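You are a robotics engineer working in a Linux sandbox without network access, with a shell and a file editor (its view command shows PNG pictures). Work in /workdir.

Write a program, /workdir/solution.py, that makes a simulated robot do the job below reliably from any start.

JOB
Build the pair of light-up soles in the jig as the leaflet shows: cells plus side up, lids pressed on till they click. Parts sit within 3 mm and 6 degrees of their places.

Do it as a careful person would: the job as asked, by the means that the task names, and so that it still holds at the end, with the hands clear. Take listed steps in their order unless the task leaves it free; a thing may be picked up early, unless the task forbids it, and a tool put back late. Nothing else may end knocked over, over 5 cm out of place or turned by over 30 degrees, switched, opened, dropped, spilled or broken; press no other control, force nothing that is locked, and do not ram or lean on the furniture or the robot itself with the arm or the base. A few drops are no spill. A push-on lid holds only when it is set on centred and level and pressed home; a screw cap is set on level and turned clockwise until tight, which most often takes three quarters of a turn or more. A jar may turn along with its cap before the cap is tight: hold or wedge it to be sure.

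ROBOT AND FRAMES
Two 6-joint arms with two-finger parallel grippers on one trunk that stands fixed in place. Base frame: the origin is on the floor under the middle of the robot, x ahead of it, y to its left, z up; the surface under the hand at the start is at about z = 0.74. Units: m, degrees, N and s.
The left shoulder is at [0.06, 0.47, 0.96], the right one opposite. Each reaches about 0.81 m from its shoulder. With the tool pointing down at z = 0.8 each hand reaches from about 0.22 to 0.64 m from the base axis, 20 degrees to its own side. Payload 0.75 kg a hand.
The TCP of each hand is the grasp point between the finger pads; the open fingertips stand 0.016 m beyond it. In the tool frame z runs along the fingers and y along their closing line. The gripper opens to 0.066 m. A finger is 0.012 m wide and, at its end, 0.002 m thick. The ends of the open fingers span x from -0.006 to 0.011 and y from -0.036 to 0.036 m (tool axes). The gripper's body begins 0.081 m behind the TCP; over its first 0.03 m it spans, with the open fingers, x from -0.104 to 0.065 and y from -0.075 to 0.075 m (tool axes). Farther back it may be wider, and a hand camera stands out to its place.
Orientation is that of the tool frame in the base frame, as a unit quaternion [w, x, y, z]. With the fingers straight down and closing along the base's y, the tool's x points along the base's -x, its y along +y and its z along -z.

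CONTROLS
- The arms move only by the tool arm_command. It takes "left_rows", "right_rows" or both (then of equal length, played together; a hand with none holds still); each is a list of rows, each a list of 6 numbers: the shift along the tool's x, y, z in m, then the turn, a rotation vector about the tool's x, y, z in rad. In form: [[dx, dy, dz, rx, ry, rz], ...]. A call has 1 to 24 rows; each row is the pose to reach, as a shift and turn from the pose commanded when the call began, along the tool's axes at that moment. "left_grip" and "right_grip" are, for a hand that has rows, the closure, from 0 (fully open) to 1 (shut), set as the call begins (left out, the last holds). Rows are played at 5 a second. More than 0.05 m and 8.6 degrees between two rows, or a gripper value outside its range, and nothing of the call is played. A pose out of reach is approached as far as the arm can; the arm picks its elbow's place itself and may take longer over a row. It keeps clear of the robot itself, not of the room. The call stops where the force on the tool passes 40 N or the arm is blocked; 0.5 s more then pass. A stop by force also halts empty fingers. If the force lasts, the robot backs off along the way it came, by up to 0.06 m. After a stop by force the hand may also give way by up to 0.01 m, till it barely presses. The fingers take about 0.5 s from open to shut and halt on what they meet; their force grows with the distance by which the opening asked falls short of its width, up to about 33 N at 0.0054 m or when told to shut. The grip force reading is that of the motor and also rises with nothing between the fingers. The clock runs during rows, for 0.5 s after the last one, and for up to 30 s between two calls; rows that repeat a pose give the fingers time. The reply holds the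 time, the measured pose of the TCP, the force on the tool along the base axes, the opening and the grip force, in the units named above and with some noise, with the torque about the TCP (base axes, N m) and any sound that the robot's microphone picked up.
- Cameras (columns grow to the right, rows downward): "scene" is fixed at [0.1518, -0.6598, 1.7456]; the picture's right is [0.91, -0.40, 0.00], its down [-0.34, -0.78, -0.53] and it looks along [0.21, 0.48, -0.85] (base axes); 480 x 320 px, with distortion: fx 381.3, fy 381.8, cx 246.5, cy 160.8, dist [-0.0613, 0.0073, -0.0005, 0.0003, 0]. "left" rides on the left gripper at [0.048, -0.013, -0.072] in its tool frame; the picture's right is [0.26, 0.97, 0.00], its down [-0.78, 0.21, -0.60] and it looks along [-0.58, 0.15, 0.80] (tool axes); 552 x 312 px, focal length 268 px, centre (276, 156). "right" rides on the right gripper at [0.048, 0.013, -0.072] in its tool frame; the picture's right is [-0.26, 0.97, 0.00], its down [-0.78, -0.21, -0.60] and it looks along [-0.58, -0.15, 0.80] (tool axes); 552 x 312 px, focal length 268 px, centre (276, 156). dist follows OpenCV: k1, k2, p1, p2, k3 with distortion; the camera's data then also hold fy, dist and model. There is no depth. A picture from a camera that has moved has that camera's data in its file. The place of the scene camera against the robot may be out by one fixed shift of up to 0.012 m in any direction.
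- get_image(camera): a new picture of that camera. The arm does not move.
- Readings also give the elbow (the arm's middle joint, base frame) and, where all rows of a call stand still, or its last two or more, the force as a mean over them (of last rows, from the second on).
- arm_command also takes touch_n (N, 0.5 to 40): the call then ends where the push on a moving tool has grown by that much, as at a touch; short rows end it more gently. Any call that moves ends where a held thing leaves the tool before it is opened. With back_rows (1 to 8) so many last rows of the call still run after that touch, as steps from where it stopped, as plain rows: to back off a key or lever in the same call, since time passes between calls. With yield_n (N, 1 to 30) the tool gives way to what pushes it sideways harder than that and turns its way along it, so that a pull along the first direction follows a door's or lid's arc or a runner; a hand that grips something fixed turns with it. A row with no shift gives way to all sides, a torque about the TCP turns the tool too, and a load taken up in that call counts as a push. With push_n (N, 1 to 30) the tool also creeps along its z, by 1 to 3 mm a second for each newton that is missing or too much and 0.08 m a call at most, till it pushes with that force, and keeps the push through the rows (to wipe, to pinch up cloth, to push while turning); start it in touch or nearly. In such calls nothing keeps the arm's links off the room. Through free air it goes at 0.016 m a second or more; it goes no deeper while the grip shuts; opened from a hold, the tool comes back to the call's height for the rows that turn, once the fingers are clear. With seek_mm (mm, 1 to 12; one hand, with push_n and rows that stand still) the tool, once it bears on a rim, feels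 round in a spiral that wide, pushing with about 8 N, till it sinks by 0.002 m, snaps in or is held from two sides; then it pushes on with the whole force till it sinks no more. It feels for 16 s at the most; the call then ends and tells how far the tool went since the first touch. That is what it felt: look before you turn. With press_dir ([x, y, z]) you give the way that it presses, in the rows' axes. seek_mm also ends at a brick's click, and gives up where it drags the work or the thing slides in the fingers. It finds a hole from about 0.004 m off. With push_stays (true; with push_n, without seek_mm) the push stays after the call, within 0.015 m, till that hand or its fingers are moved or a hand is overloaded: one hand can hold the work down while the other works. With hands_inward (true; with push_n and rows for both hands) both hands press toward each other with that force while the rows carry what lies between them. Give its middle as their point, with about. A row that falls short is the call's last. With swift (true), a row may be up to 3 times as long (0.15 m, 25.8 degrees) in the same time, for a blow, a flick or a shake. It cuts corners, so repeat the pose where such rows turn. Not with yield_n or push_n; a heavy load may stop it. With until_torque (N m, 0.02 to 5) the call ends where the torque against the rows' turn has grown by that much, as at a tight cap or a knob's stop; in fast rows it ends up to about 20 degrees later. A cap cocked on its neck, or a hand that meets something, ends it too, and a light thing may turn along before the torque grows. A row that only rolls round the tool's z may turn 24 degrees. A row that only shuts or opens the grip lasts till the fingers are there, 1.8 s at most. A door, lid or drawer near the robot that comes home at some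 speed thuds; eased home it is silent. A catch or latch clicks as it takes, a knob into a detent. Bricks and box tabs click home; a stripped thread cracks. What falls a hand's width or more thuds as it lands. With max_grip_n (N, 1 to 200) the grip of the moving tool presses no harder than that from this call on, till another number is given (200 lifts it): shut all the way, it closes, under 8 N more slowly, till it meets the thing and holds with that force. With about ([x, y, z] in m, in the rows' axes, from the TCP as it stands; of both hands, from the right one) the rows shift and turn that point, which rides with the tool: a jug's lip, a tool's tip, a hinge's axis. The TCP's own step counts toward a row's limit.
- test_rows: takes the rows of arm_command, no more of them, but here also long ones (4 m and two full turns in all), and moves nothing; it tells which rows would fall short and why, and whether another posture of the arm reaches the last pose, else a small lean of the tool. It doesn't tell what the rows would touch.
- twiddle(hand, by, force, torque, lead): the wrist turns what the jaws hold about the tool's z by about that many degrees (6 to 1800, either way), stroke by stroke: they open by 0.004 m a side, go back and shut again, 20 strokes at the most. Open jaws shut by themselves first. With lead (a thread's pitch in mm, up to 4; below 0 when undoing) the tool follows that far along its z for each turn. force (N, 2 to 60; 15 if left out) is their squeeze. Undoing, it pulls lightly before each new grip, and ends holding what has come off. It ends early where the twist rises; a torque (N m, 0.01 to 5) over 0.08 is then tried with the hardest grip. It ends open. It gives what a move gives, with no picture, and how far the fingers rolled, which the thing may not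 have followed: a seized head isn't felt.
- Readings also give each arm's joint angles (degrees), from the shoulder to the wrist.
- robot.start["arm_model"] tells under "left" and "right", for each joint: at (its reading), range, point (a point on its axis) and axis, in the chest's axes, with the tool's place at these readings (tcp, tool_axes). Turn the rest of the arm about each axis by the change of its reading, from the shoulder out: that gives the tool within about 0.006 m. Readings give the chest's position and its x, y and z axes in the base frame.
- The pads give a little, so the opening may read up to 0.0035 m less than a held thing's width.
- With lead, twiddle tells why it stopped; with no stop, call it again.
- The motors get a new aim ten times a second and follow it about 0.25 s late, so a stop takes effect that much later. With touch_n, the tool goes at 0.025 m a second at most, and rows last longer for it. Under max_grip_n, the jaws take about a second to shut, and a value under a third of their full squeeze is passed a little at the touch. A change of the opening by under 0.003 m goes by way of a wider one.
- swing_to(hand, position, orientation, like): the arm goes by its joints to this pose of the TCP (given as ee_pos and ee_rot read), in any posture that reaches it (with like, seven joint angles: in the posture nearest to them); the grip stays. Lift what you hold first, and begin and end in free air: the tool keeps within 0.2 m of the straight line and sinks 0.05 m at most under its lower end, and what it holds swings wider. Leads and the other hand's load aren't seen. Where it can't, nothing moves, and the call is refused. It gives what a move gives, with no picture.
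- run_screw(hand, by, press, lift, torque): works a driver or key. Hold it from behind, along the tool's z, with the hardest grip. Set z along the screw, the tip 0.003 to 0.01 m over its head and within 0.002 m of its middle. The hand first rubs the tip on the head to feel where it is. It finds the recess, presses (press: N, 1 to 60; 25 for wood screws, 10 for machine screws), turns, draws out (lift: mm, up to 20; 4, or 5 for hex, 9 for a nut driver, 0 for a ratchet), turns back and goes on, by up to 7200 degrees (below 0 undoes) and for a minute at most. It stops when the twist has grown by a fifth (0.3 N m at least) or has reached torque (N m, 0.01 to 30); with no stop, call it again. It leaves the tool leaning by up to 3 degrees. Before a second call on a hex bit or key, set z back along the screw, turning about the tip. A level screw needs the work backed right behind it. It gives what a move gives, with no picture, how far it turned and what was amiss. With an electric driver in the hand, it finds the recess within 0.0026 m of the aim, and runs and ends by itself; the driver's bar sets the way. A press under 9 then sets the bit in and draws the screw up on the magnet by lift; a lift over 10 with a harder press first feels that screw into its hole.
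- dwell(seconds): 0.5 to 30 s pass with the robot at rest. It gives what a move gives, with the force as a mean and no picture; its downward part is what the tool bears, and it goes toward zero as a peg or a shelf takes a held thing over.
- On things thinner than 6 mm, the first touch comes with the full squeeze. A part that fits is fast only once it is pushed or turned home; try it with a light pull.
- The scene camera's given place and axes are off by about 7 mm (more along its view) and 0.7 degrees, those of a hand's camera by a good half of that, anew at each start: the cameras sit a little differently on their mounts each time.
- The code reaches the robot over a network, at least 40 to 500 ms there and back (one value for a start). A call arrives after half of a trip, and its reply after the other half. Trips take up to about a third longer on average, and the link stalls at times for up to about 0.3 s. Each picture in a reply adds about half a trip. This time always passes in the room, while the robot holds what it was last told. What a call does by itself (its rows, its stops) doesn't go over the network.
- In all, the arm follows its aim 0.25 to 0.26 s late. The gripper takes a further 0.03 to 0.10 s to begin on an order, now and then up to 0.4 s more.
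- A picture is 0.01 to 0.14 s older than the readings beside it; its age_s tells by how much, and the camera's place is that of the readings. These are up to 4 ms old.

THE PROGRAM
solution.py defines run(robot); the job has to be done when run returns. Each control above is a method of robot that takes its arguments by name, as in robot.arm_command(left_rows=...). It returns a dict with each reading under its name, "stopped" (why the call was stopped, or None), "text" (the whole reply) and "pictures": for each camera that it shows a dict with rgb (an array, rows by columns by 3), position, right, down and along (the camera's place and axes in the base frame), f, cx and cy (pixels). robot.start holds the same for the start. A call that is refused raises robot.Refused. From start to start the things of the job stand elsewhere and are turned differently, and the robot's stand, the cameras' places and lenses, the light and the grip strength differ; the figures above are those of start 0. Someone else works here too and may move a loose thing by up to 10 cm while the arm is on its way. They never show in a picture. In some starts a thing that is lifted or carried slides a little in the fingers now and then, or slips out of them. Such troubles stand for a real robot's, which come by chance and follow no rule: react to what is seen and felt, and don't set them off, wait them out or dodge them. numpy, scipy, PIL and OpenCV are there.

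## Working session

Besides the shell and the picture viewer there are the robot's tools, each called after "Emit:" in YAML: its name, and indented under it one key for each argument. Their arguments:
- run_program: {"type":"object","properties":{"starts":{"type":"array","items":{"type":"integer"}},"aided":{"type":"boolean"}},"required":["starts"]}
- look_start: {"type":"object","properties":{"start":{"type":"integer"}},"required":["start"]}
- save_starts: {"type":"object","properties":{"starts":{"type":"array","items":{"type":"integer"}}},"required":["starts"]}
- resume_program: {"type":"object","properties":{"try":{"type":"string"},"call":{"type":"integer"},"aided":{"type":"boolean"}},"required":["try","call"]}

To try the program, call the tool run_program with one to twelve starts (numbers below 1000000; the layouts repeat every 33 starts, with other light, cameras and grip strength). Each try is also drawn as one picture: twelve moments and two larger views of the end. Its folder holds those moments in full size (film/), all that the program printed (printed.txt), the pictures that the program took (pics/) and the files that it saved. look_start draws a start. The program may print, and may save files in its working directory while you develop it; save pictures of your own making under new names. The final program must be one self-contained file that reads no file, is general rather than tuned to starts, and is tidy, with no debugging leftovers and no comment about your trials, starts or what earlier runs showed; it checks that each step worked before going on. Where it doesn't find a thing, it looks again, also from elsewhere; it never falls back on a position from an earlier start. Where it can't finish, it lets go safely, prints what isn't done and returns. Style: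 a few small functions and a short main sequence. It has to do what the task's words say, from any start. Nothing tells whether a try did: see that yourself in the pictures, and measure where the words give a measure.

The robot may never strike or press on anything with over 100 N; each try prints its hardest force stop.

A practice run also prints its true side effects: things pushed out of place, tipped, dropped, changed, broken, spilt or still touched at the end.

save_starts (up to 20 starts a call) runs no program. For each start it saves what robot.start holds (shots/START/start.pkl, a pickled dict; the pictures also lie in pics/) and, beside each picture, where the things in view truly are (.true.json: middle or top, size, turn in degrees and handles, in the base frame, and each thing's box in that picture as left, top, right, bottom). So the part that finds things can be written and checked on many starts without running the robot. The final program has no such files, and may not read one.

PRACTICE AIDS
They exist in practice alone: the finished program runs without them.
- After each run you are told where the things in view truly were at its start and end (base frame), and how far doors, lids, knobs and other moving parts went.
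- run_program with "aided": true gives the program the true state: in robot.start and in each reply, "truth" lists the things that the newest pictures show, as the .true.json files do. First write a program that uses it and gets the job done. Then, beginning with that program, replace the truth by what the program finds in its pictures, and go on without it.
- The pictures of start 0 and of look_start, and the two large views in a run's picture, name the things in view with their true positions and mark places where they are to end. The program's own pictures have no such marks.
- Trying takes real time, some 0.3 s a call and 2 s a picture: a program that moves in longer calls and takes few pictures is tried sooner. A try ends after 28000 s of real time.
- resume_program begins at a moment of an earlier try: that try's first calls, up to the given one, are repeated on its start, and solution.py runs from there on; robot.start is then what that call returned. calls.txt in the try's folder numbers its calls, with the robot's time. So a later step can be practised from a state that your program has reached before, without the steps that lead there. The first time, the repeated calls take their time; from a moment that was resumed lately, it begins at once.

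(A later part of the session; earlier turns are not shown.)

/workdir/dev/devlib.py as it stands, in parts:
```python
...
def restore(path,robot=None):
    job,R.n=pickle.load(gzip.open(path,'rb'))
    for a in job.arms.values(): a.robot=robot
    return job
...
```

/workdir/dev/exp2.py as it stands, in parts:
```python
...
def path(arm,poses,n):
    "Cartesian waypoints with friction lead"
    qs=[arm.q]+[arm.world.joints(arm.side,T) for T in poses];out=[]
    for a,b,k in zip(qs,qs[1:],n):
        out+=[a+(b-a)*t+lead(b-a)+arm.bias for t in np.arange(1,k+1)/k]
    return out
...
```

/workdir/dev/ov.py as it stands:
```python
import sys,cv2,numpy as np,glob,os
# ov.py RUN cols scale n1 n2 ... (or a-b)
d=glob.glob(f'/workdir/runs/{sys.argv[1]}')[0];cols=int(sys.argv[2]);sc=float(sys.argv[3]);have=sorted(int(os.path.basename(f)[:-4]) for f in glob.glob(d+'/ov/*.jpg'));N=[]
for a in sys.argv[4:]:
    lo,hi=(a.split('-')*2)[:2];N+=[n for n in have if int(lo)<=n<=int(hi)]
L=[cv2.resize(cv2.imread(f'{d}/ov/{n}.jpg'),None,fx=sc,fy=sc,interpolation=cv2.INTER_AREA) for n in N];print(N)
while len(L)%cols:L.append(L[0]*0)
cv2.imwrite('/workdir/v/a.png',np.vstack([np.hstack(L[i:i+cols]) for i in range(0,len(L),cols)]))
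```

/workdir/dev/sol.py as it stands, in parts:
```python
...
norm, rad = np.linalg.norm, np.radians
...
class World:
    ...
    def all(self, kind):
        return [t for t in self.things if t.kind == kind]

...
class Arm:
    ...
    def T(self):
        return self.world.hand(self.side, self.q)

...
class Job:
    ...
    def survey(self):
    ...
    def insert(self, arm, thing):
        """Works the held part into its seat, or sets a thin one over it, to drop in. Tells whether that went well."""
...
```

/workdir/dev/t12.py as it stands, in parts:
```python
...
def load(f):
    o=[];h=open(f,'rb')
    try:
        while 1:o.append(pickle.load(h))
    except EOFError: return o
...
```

View /workdir/runs/026_start78/film.png

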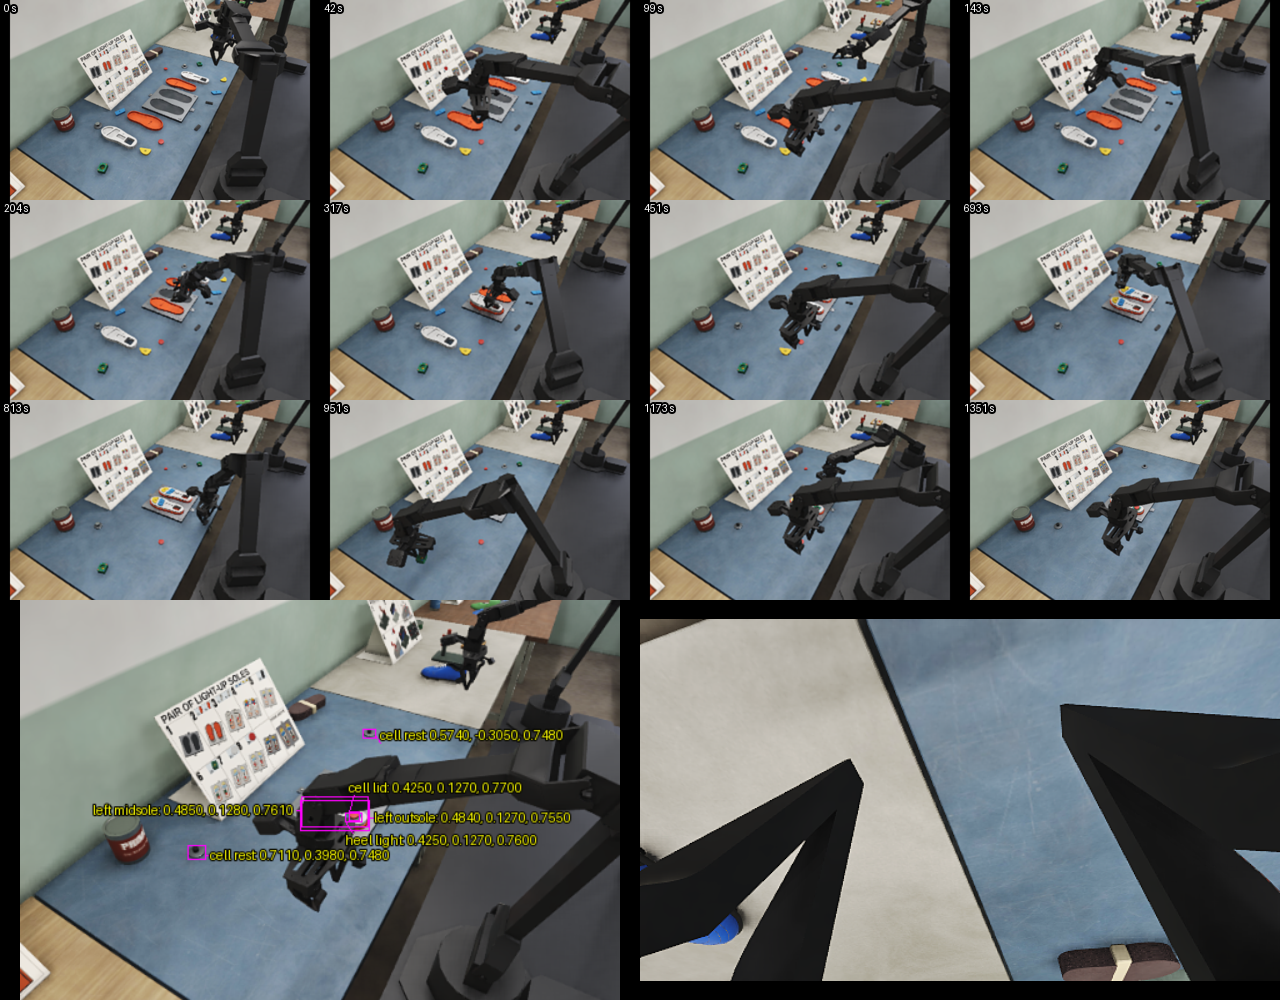

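```bash
cd /workdir; grep -n -i "shank" runs/026_start67/log.txt | head -20; ls runs/026_start67/ov | head -5; ls runs/026_start67/pics | head; grep -n "DEV" dev/src/*.py | cut -c1-170 | head -70
```

```text
23:[21 36] pic 13  jig:0.98/266/2 outsole:0.98/290/0 ball cushion:0.88/121/0 toe cushion:0.95/92/0 shank:0.98/72/0
28:[21 36] pic 8  jig:0.94/351/4 outsole:0.86/341/1 ball cushion:0.97/132/0 toe cushion:0.98/110/0 toe cushion:0.96/91/1 shank:0.78/66/0 heel light:0.88/159/0
29:[21 36] pic 6  jig:0.99/388/0 outsole:0.99/160/0 shank:0.92/73/0 heel light:0.96/174/1
30:[21 36] pic 4  outsole:0.97/227/1 ball cushion:0.97/138/0 shank:0.93/73/0 heel light:0.97/133/0 lid:0.90/52/0
47:[42 78] pic 34  cell rest:0.98/82/0 outsole:0.96/156/3 midsole:0.98/415/4 ball cushion:0.98/104/2 toe cushion:0.96/115/1 shank:0.95/73/0
48:[42 78] pic 36  ball cushion:0.96/53/2 shank:0.97/55/1
49:[42 78] pic 38  shank:0.98/68/0
51:[42 78] pic 42  cell rest:0.83/82/1 midsole:0.97/438/2 shank:0.94/51/0 lid:0.97/52/0
464:[348 662] LEG shank 1 1 True 39.80 -0.00 [425.  175.6 763.9] cost 0.53
467:[351 667] pic 351  cell rest:0.91/52/0 shank:0.96/73/0
470:[353 671] pic 353  shank:0.97/73/0
475:[356 675] pic 356  shank:0.96/50/1
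489:[365 690] TRIAL shank no proud 5.9 depth 5.9 lift 4.1 [ 0.7  1.5  5.8 -0.   0.2  0.3] <425 177 z29-39 yaw-90 tilt0> unlevelled
502:[372 700] TRIAL shank OK proud 4.4 depth 5.9 lift 4.1 [ 0.3 -1.   4.3 -0.2 -0.   0.2] <423 177 z28-37 yaw-90 tilt0> unlevelled
512:[383 720] colour shank 1.00
513:[383 720] inspect shank [9.7 9.2 9.3 1.6 2.3 6.4 9.2 9.3 9.2 7.8 9.2 9.3 9.2] [-0.2 -0.1  0.3 -0.   0.5  0.2] proud 0.33 <423 177 z24-33 yaw-90 tilt0>
515:[383 720] SAVED shank1
516:[383 720] LEG shank -1 -1 False 39.80 6.00 [280.  35. 740.] cost 2.03
519:[387 730] pic 387  cell rest:0.97/39/1 shank:0.96/72/0
521:[389 733] pic 389  cell rest:0.92/41/1 shank:0.92/73/0
100.jpg
102.jpg
105.jpg
109.jpg
11.jpg
000_left.json
000_left.png
000_right.json
000_right.png
000_scene.json
000_scene.png
005_left.json
005_left.png
007_left.json
007_left.png
dev/src/b_see.py:242:    fit_mount.quality = np.mean((abs(offset) < 0.7) & (strength > 6))  #DEV
dev/src/c_world.py:154:        view.notes = getattr(view, "notes", "") + f" {thing.kind}:{share:.2f}/{count}/{surprise:.0f}" * (count > 0)  #DEV
dev/src/d_plan.py:216:    route.legs = [first_leg]  #DEV
dev/src/d_plan.py:226:                route.legs = [first_leg, leg(takers[costs.argmin()])]  #DEV
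dev/src/d_plan.py:227:    route.why = cheapest, starts.min(), ends.min()  #DEV
dev/src/e_arm.py:10:log = note = print; mischief = flipper = lambda *a: False  #DEV
dev/src/e_arm.py:113:        change = goal - self.q  #DEV
dev/src/e_arm.py:115:        note('glide', self.side, free, goal, change, self.aim, self.q, self.load and self.load.kind)  #DEV
dev/src/e_arm.py:118:            log('RESYNC', miss)  #DEV
dev/src/e_arm.py:166:            if norm((self.T - before)[:3, 3]) > 0.7: log('moving', norm((self.T - before)[:3, 3]))  #DEV
dev/src/e_arm.py:190:        log('follow', scale, np.array([100 * f[0] for f in fits]), deg(inv(about) @ d))  #DEV
dev/src/e_arm.py:191:        note('follow', self.load.kind, self.load.side, self.mount, self.width, self.grasped, view.hand, truth_of(self.load))  #DEV
dev/src/f_job.py:75:            log('MOUNT', fit_mount.quality, deg(twist(inv(given_mount(side)) @ arm.mount)))  #DEV
dev/src/f_job.py:79:        log('SURVEY', ''.join(f'{len(self.world.all(k))}' for k in SOUGHT))  #DEV
dev/src/f_job.py:87:        log('SURVEY', ''.join(f'{len(self.world.all(k))}' for k in SOUGHT))  #DEV
dev/src/f_job.py:138:            if len(fits) == 1: log('colour', thing.kind, colour)  #DEV
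dev/src/f_job.py:140:        note('inspect', thing.kind, thing.side, starts, [(v.n, v.camera, v.arm.mount, v.arm.width) for v in views], thing.seat and thing.goal, truth_
dev/src/f_job.py:141:        log('inspect', thing.kind, np.array([f[0] * 10 for f in fits]), deg(twist(inv(starts[0]) @ T)), 'proud', thing.seat and thing.proud(T), truth
dev/src/f_job.py:151:                log('PLUS', plus_contrast(view, cell), truth_of(cell))  #DEV
dev/src/f_job.py:233:            log('BARRED')  #DEV
dev/src/f_job.py:243:            log('miss', miss @ arm.T[:3, :3], miss[2])  #DEV
dev/src/f_job.py:254:        log('width', arm.width, grasp.width, truth_of(thing))  #DEV
dev/src/f_job.py:303:                    log('LEG rest', leg.side, leg.last, np.degrees(np.arcsin(leg.grasp.T[2, 0])), leg.target[:3, 3])  #DEV
dev/src/f_job.py:314:        log('TURN', leg.side, np.degrees(np.arcsin(leg.grasp.T[2, 0])), leg.target[:3, 3])  #DEV
dev/src/f_job.py:357:        log('hook', way, deg(twist(inv(thing.goal) @ arm.T @ arm.hold)))  #DEV
dev/src/f_job.py:381:            log('TRIAL', thing.kind, 'OK' if ok else 'no', 'proud %.1f depth %.1f lift %.1f' % (thing.proud(T), thing.depth, self.room_to_sink(arm, t
dev/src/f_job.py:391:        if thing.kind == "cell" and not thing.askew and not (self.plus_up(thing) and not flipper(thing)):  #DEV
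dev/src/f_job.py:392:            return self.turn_over(thing)  #DEV
dev/src/f_job.py:396:        log('LEG', thing.kind, thing.side, leg.side, leg.last, leg.grasp.width, np.degrees(np.arcsin(leg.grasp.T[2, 0])), leg.target[:3, 3], 'cost', 
dev/src/f_job.py:403:        if mischief(self, arm, thing): return  #DEV
dev/src/f_job.py:472:        log('NUDGE', thing.kind, way, over[i], front, extra)  #DEV
dev/src/f_job.py:483:            log('press', depth, werr(arm.T, T), reply[arm.name + '_wrist_force'])  #DEV
dev/src/f_job.py:536:                log('LOST', kind, truth_of(thing))  #DEV
```

```bash
cd /workdir; grep -n "shank:0.7" runs/026_start{67,69,70,75}/log.txt | head; python3 dev/ov.py 026_start67 1 1.0 8
```

```text
runs/026_start67/log.txt:28:[21 36] pic 8  jig:0.94/351/4 outsole:0.86/341/1 ball cushion:0.97/132/0 toe cushion:0.98/110/0 toe cushion:0.96/91/1 shank:0.78/66/0 heel light:0.88/159/0
runs/026_start69/log.txt:28:[22 31] pic 9  ball cushion:0.98/109/1 toe cushion:0.98/84/0 shank:0.75/73/0 heel light:0.92/160/0
runs/026_start69/log.txt:50:[43 67] pic 41  shank:0.77/73/0
runs/026_start70/log.txt:28:[27 34] pic 8  jig:0.96/397/1 ball cushion:0.96/77/0 shank:0.77/73/0 shank:0.85/73/1 heel light:0.93/103/2
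runs/026_start70/log.txt:44:[48 75] pic 40  jig:0.94/273/7 outsole:0.98/257/1 toe cushion:0.99/91/0 shank:0.70/48/0 lid:0.99/52/0
runs/026_start70/log.txt:496:[451 779] pic 451  shank:0.72/51/1
runs/026_start75/log.txt:22:[21 30] pic 15  cell rest:0.99/82/0 outsole:0.74/126/1 toe cushion:0.52/124/3 toe cushion:0.90/124/0 shank:0.74/73/1 heel light:0.85/158/0 lid:0.96/52/2
runs/026_start75/log.txt:43:[42 67] pic 32  jig:0.97/309/3 outsole:0.94/335/1 ball cushion:0.97/120/2 toe cushion:0.95/96/2 shank:0.76/73/0
runs/026_start75/log.txt:513:[423 714] pic 423  cell rest:0.91/29/8 shank:0.71/72/10
[8]
```

View /workdir/v/a.png

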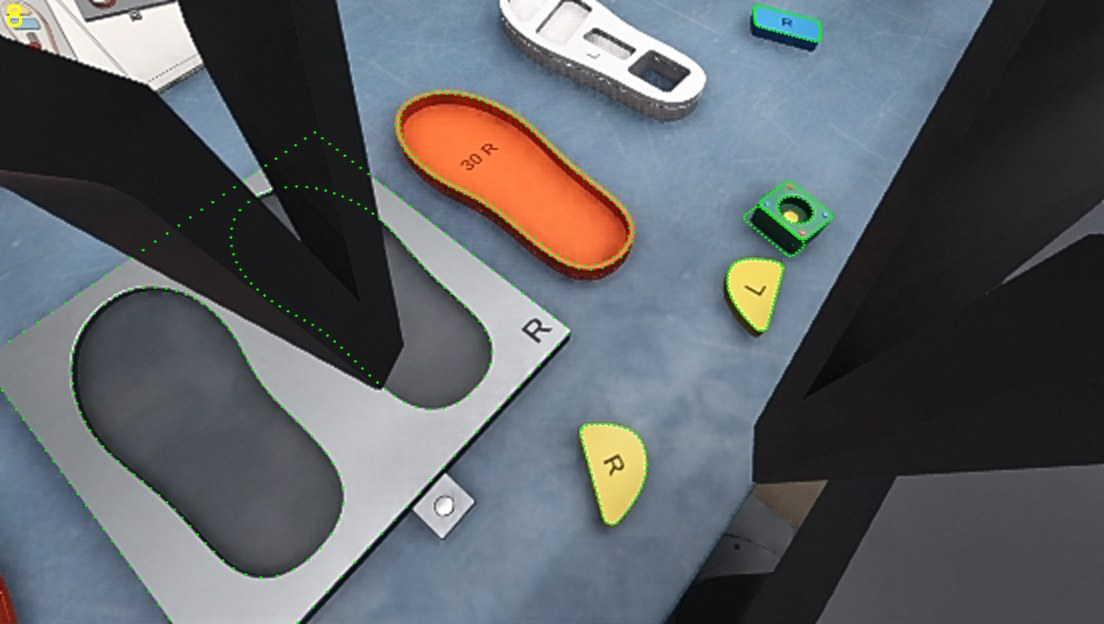

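```bash
cd /workdir; cat > /tmp/p.py <<'E'
import sys,glob
sys.path.insert(0,'/workdir/dev')
from devlib import *
for s in (67,69,70,75):
    job=restore(f'/workdir/runs/026_start{s}/survey.pkl.gz')
    ph=min(job.world.all('shank'),key=lambda t:t.score)
    o=sorted([t for t in job.world.things if t is not ph],key=lambda t:norm((t.T-ph.T)[:2,3]))[:2]
    print(s,ph.T[:3,3].round(),[(t.kind,round(norm((t.T-ph.T)[:2,3]),1)) for t in o])
E
python3 /tmp/p.py; grep -n "shank" runs/026_start70/log.txt | sed -n 1,40p | cut -c1-200
```

```text
67 [ 269. -129.  740.] [('heel light', np.float64(13.6)), ('toe cushion', np.float64(48.6))]
69 [ 350. -115.  740.] [('heel light', np.float64(13.8)), ('ball cushion', np.float64(106.9))]
70 [ 286. -279.  740.] [('heel light', np.float64(6.5)), ('outsole', np.float64(178.3))]
75 [ 362. -268.  740.] [('heel light', np.float64(13.3)), ('ball cushion', np.float64(109.4))]
22:[27 34] pic 12  jig:0.97/265/4 outsole:0.97/205/0 toe cushion:0.99/91/0 shank:0.96/73/0
23:[27 34] pic 15  cell rest:0.99/56/0 midsole:0.97/461/5 toe cushion:0.97/122/14 shank:0.42/73/2 shank:0.89/73/0 heel light:0.90/157/0 lid:0.97/52/0
28:[27 34] pic 8  jig:0.96/397/1 ball cushion:0.96/77/0 shank:0.77/73/0 shank:0.85/73/1 heel light:0.93/103/2
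43:[48 75] pic 38  jig:0.97/440/4 toe cushion:0.85/55/0 shank:0.95/67/0
44:[48 75] pic 40  jig:0.94/273/7 outsole:0.98/257/1 toe cushion:0.99/91/0 shank:0.70/48/0 lid:0.99/52/0
46:[48 75] pic 44  cell rest:0.98/62/0 toe cushion:0.96/110/1 shank:0.96/73/0 lid:0.98/52/0
47:[48 75] pic 46  cell rest:0.78/82/0 toe cushion:0.98/91/1 shank:0.89/73/0 lid:0.91/52/0
49:[48 75] pic 35  jig:0.91/399/6 ball cushion:0.62/123/4 toe cushion:0.77/122/0 shank:0.82/73/0
452:[410 710] LEG shank 1 -1 True 39.80 -6.00 [417.6 -23.8 764. ] cost 0.91
455:[414 717] pic 414  jig:0.97/27/8 shank:0.83/72/3
457:[416 720] pic 416  jig:0.98/25/1 shank:0.85/73/3
462:[419 725] pic 419  jig:0.85/30/1 shank:0.96/52/2
473:[427 736] TRIAL shank OK proud 3.9 depth 5.9 lift 1.7 [-1.   0.5  3.7 -0.1  1.2  0.3] <422 -22 z28-38 yaw-91 tilt1> unlevelled
481:[438 758] colour shank 1.00
482:[438 758] inspect shank [9.7 9.1 9.3 1.3 1.7 7.9 9.  9.3 9.3 9.  9.3 9.2 9. ] [-0.2  0.3  0.1 -0.2 -1.2  0.2] proud 0.29 <422 -23 z24-33 yaw-90 tilt0>
484:[438 758] SAVED shank1
485:[438 758] LEG shank -1 -1 True 39.80 -0.00 [ 419.3 -128.2  763.8] cost 0.57
487:[443 767] pic 443  shank:0.95/73/6
489:[445 770] pic 445  shank:0.97/73/2
492:[448 775] pic 448  shank:0.97/73/0
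496:[451 779] pic 451  shank:0.72/51/1
507:[459 792] TRIAL shank OK proud 4.4 depth 5.9 lift 1.9 [-0.2  0.9  4.2  0.4 -0.3  0. ] <424 -127 z28-37 yaw-90 tilt1> unlevelled
515:[468 808] colour shank 1.00
516:[468 808] inspect shank [9.6 9.1 9.2 1.6 1.4 7.4 9.1 9.1 9.1 8.9 9.1 9.1 9.1] [ 0.2  0.2  0.2 -0.4 -1.   0.3] proud 0.50 <423 -128 z24-33 yaw-90 tilt0>
518:[468 808] SAVED shank-1
```

```bash
cd /workdir; cp -r dev/src dev/src_026; awk 'length>120{print FILENAME": "FNR": "length": "$0}' dev/final.py | cut -c1-220; tail -32 dev/src/f_job.py; cat dev/exp3.py; cat dev/ed.py
```

```text
dev/final.py: 117: 121: SOLE = spline([(-11.8, 88.2), (-27, 69.1), (-35.5, 30.9), (-29.1, -23.6), (-26.9, -57.3), (-20.2, -83.7), (-15.3, -88.6),
dev/final.py: 120: 121:     "toe cushion": ((-0.1, 68.2), spline([(24.8, -6.6), (25, -3.3), (24.3, -1), (7.7, 18.1), (-8.9, 13.8), (-20.2, -0.3),
dev/final.py: 123: 123:     "ball cushion": ((-0.3, 30.4), spline([(25.8, 17.4), (22.7, 19), (19.9, 18.7), (9.1, 16.3), (-20.3, 9.7), (-25.9, 7.2),
dev/final.py: 234: 125:     return picture_pose(dict(position=(0.048, -0.013 * side, -0.072), right=right, down=np.cross(along, right), along=along))
dev/final.py: 378: 130:     masks = [cv2.morphologyEx(np.uint8(m & ~view.fingers), cv2.MORPH_OPEN, np.ones((3, 3), np.uint8)) for m in view.patches(kind)]
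dev/final.py: 451: 121:     cv2.polylines(mark, [np.int32(np.round((np.array(s) * 2 + 12) * 8)) for s in strokes], False, 255, 2, cv2.LINE_AA, 3)
dev/final.py: 476: 121:         M = untwist(np.linalg.solve(known + J.T @ (J * weight[:, None]), J.T @ (weight * offset) - known @ twist(M))) @ M
dev/final.py: 632: 125:         if share < least - 0.12 * (thing.kind == "cell") or count < enough * min(100, len(thing.shape.rim)) or surprise > 40:
dev/final.py: 683: 121:             others = (self.all("cell rest") + self.all("heel light") + self.all("midsole")) * (kind in ("shank", "cell"))
dev/final.py: 738: 122:     cost += 2 * (kind == "heel light") * (abs(span) > 40) + ("sole" not in kind) * (slant > rad(5)) * (2 + slant / rad(4))
dev/final.py: 748: 125:     """Poses with the fingertips at a point, closing along these angles and leaning about that line, and the leans' costs."""
dev/final.py: 841: 122:         ground = np.where(self.mat & (self.fixed <= TABLE) & (GRID[..., 0] > STAND_FRONT), TABLE, 2000).astype(np.float32)
dev/final.py: 882: 123:     return sum(np.exp(-2 * norm((T - leg.grasp.T)[..., :3, :3], axis=(-2, -1))) for leg in thing.tried if leg.side == side)
dev/final.py: 932: 124:     """The leg that takes a cell with the hand leaning one way and stands it on its edge with the hand leaning the other."""
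dev/final.py: 1088: 130:         inward = [self.world.joints(self.side, pose((x - 1) * (ends[:, :3, 3] - shoulder(self.side)) * [1, 1, 0] + 60 * Z) @ ends)
dev/final.py: 1126: 122:         for scale, doubt, reaches in ((1, 0, (4, 2.5, 2)), (5, 0.12, (7, 4, 2.5, 2)), (12, 0.18, (16, 11, 7, 4, 2.5, 2))):
dev/final.py: 1128: 130:             d, _, share, _ = fit([(view, self.mount, view.fingers)], self.load.shape, self.grasped, spread, None, IN_AIR, reaches)
dev/final.py: 1265: 126:         return self.use(min(self.arms, key=lambda s: self.arms[s].viewpoint(point, 200)[1] + (self.arms[s] is not self.busy)))
dev/final.py: 1289: 134:             d, _, share, count = fit(looks, thing.shape, T, np.diag(doubt ** 2), None, thing.foot, np.geomspace(2.5 * doubt[2], 2, 5))
dev/final.py: 1315: 123:         elif not askew and abs(thing.T[2, 3] - T[2, 3]) < 2.5 and norm(thing.T[2, :2]) < min(0.15, 3 / thing.shape.radius):
dev/final.py: 1378: 124:             if thing.side != side or norm(change[:3]) > 15 or norm(change[3:]) > 0.3 or not self.world.observe(view, thing):
dev/final.py: 1496: 122:             return strain(self.world, arm.side, heights, T[None], arm.width, 20)[0] + max(0, 4 - fingers) / 2 + reach / 80
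dev/final.py: 1606: 145:         arm, T = self.fingertips(np.r_[edge[:2], floor + np.clip((edge[2] - floor) / 4, 0.5, 3)], np.arctan2(way[1], way[0]) + rad([-30, 0, 30]))
dev/final.py: 1622: 129:             if self.clicked(lid) or reply["stopped"] or reply[arm.name + "_wrist_force"][2] > 27 or norm((arm.T - T)[:2, 3]) > 6:
dev/final.py: 1640: 126:                 self.world.put(thing, level(thing.T, thing.goal[2, 3]), np.r_[0.6, 0.6, LYING[2:5], 0.6 / thing.shape.radius])
                    raise
                self.world.things.remove(thing)
                thing = None
        else:
            raise Trouble(f"the {kind} won't go in")
        if kind == "cell" and not self.plus_up(thing):
            raise Trouble("the cell shows no plus")

    def clear(self):
        """Puts down what a hand still holds and takes the hands away from the work."""
        for arm in sorted(self.arms.values(), key=lambda arm: arm is not self.busy):
            with suppress(Trouble, arm.robot.Refused):
                if arm.load:
                    self.unload(arm)
                arm.travel(arm.home, OPEN)


def run(robot):
    job = Job(robot)
    try:
        job.survey()
    except (Trouble, robot.Refused) as trouble:
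        print(f"Nothing is done: {trouble}.")
        return job.clear()
    for kind in ORDER:
        for side, name in ((1, "left"), (-1, "right")):
            try:
                job.install(kind, side)
            except (Trouble, robot.Refused) as trouble:
                print(f"Not done: the {name} {kind}, as {trouble}.")
                job.clear()
    job.clear()
from devlib import *
import traceback
START=int(os.getcwd().split('start')[-1]) if 'start' in os.getcwd() else 0
rng=np.random.default_rng(START)
def bad_release(job,arm,thing):
    if getattr(thing,'teased',0): return False
    thing.teased=1;a=rng.uniform(0,6.3);r=rng.uniform(1.8,3.5)
    G=pose((r*np.cos(a),r*np.sin(a),0))@thing.goal
    arm.travel(raised(G,thing.depth+50)@inv(arm.hold))
    for h in(22,0):
        job.look(arm);arm.glide(raised(G,thing.depth+h)@inv(arm.hold),free=h>0)
    job.look(arm);log('TEASE',thing.kind,deg(twist(inv(thing.goal)@arm.T@arm.hold)))
    job.let_go(arm,thing.goal,ASKEW);return True
DONE=[]
def flip_once(thing):
    if thing.side in DONE: return False
    DONE.append(thing.side);return True
def main(robot,tease=(),job=None,flip=()):
    if START in flip: sol.flipper=flip_once
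    if START in tease: sol.mischief=bad_release
    if job is None: job=Job(R(robot));job.survey();save(job,'survey')
    for kind in ORDER:
        for side in (1,-1):
            if job.fitted(kind,side): continue
            try: job.install(kind,side)
            except Trouble as e: log('TROUBLE',kind,side,e,show=True);job.clear()
            except Exception: log('CRASH',traceback.format_exc()[-700:],show=True);job.clear()
            finally: flush()
            save(job,f'{kind}{side}'.replace(' ',''))
    job.clear()
def sub(f,a,b,n=1):
    f='/workdir/dev/src/'+f+'.py';s=open(f).read()
    assert s.count(a)>=1,(f,a)
    open(f,'w').write(s.replace(a,b) if n==0 else s.replace(a,b,n))
def between(f,a,b,new):
    f='/workdir/dev/src/'+f+'.py';s=open(f).read();i=s.index(a);j=s.index(b,i) if b else len(s)
    open(f,'w').write(s[:i]+new+s[j:])
A,B,C,D,E,F='a_base','b_see','c_world','d_plan','e_arm','f_job'
```

```bash
cd /workdir; cat > /tmp/p.py <<'E'
import pickle,glob,numpy as np
for f in sorted(glob.glob('/workdir/shots/*/start.pkl'),key=lambda f:int(f.split('/')[-2].replace('start',''))):
    s=pickle.load(open(f,'rb'))
    print(f.split('/')[-2],np.round(np.array(s['left_ee_pos'])*1000),np.round(np.array(s['right_ee_pos'])*1000),np.round(np.array(s['pictures']['scene']['position'])*1000))
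E
python3 /tmp/p.py
```

```text
0 [ 348.   57. 1009.] [ 368. -197. 1021.] [ 152. -660. 1746.]
1 [ 327.  134. 1022.] [ 325. -137.  997.] [ 149.  111. 1869.]
2 [ 276.   85. 1076.] [ 363. -207. 1026.] [ 219.  729. 1470.]
3 [449. 292. 991.] [ 281.  -67. 1074.] [ 111. 1213. 1616.]
4 [ 282.   59. 1052.] [ 408. -231.  992.] [ 162.  665. 1470.]
5 [ 386.  246. 1061.] [ 337. -102.  994.] [-157.  556. 1658.]
6 [ 316.  157. 1044.] [ 326. -135. 1025.] [ 225.  902. 1387.]
7 [ 333.  115. 1004.] [ 335. -108. 1039.] [  99.  888. 1380.]
8 [ 390.  225. 1009.] [ 326. -136. 1047.] [  81. -860. 1871.]
9 [367. 197. 991.] [ 337. -102. 1027.] [  45.  546. 1684.]
10 [ 279.   72. 1047.] [ 336. -248. 1041.] [ 122. -817. 1898.]
11 [330. 125. 994.] [ 375. -183.  976.] [ 162. -558. 1708.]
12 [ 322.  145. 1016.] [ 321. -147. 1028.] [  33. 1181. 1578.]
13 [ 338.  102. 1049.] [ 345. -235. 1016.] [ 130. -846. 1391.]
14 [ 334.  115. 1029.] [ 354. -220. 1008.] [  53. -840. 1406.]
15 [ 284.   54. 1045.] [ 345. -236. 1034.] [ 141. -847. 1554.]
16 [ 287.   33. 1041.] [ 358. -214. 1020.] [-415.  704. 1736.]
17 [344.  79. 992.] [ 356. -218. 1064.] [ 174.  897. 1894.]
18 [ 271.  101. 1062.] [ 360. -211. 1047.] [ 128.  783. 1420.]
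19 [ 339.   97. 1022.] [ 353. -224. 1071.] [ 257. -767. 1420.]
20 [332. 121. 997.] [ 359. -212. 1000.] [  66.  917. 1481.]
21 [ 278.   75. 1052.] [ 373. -276. 1047.] [ 156. -662. 1697.]
22 [ 310.  170. 1057.] [ 340.  -93. 1008.] [ 211. -419. 1687.]
23 [ 280.   69. 1055.] [ 303. -182. 1079.] [  16.  709. 1936.]
24 [ 323.  142. 1042.] [ 328. -128. 1034.] [-121. -579. 1928.]
25 [ 320.  149. 1058.] [ 388. -151.  978.] [  -32. -1394.  1732.]
26 [ 279.   76. 1046.] [ 406. -315.  990.] [-396. 1028. 2071.]
27 [ 341.   90. 1022.] [ 414. -281. 1055.] [ 145.  724. 1481.]
28 [ 347.  232. 1065.] [ 347.  -57. 1006.] [-261. -469. 1950.]
29 [ 320.  150. 1029.] [ 366. -201. 1015.] [ 171.  924. 1448.]
30 [ 337.  103. 1024.] [ 346. -280. 1063.] [ -58. -784. 1880.]
31 [337. 102. 986.] [ 318. -152. 1034.] [ 177.  768. 1524.]
32 [344.  74. 974.] [ 349. -230. 1052.] [ 147.  804. 1379.]
```

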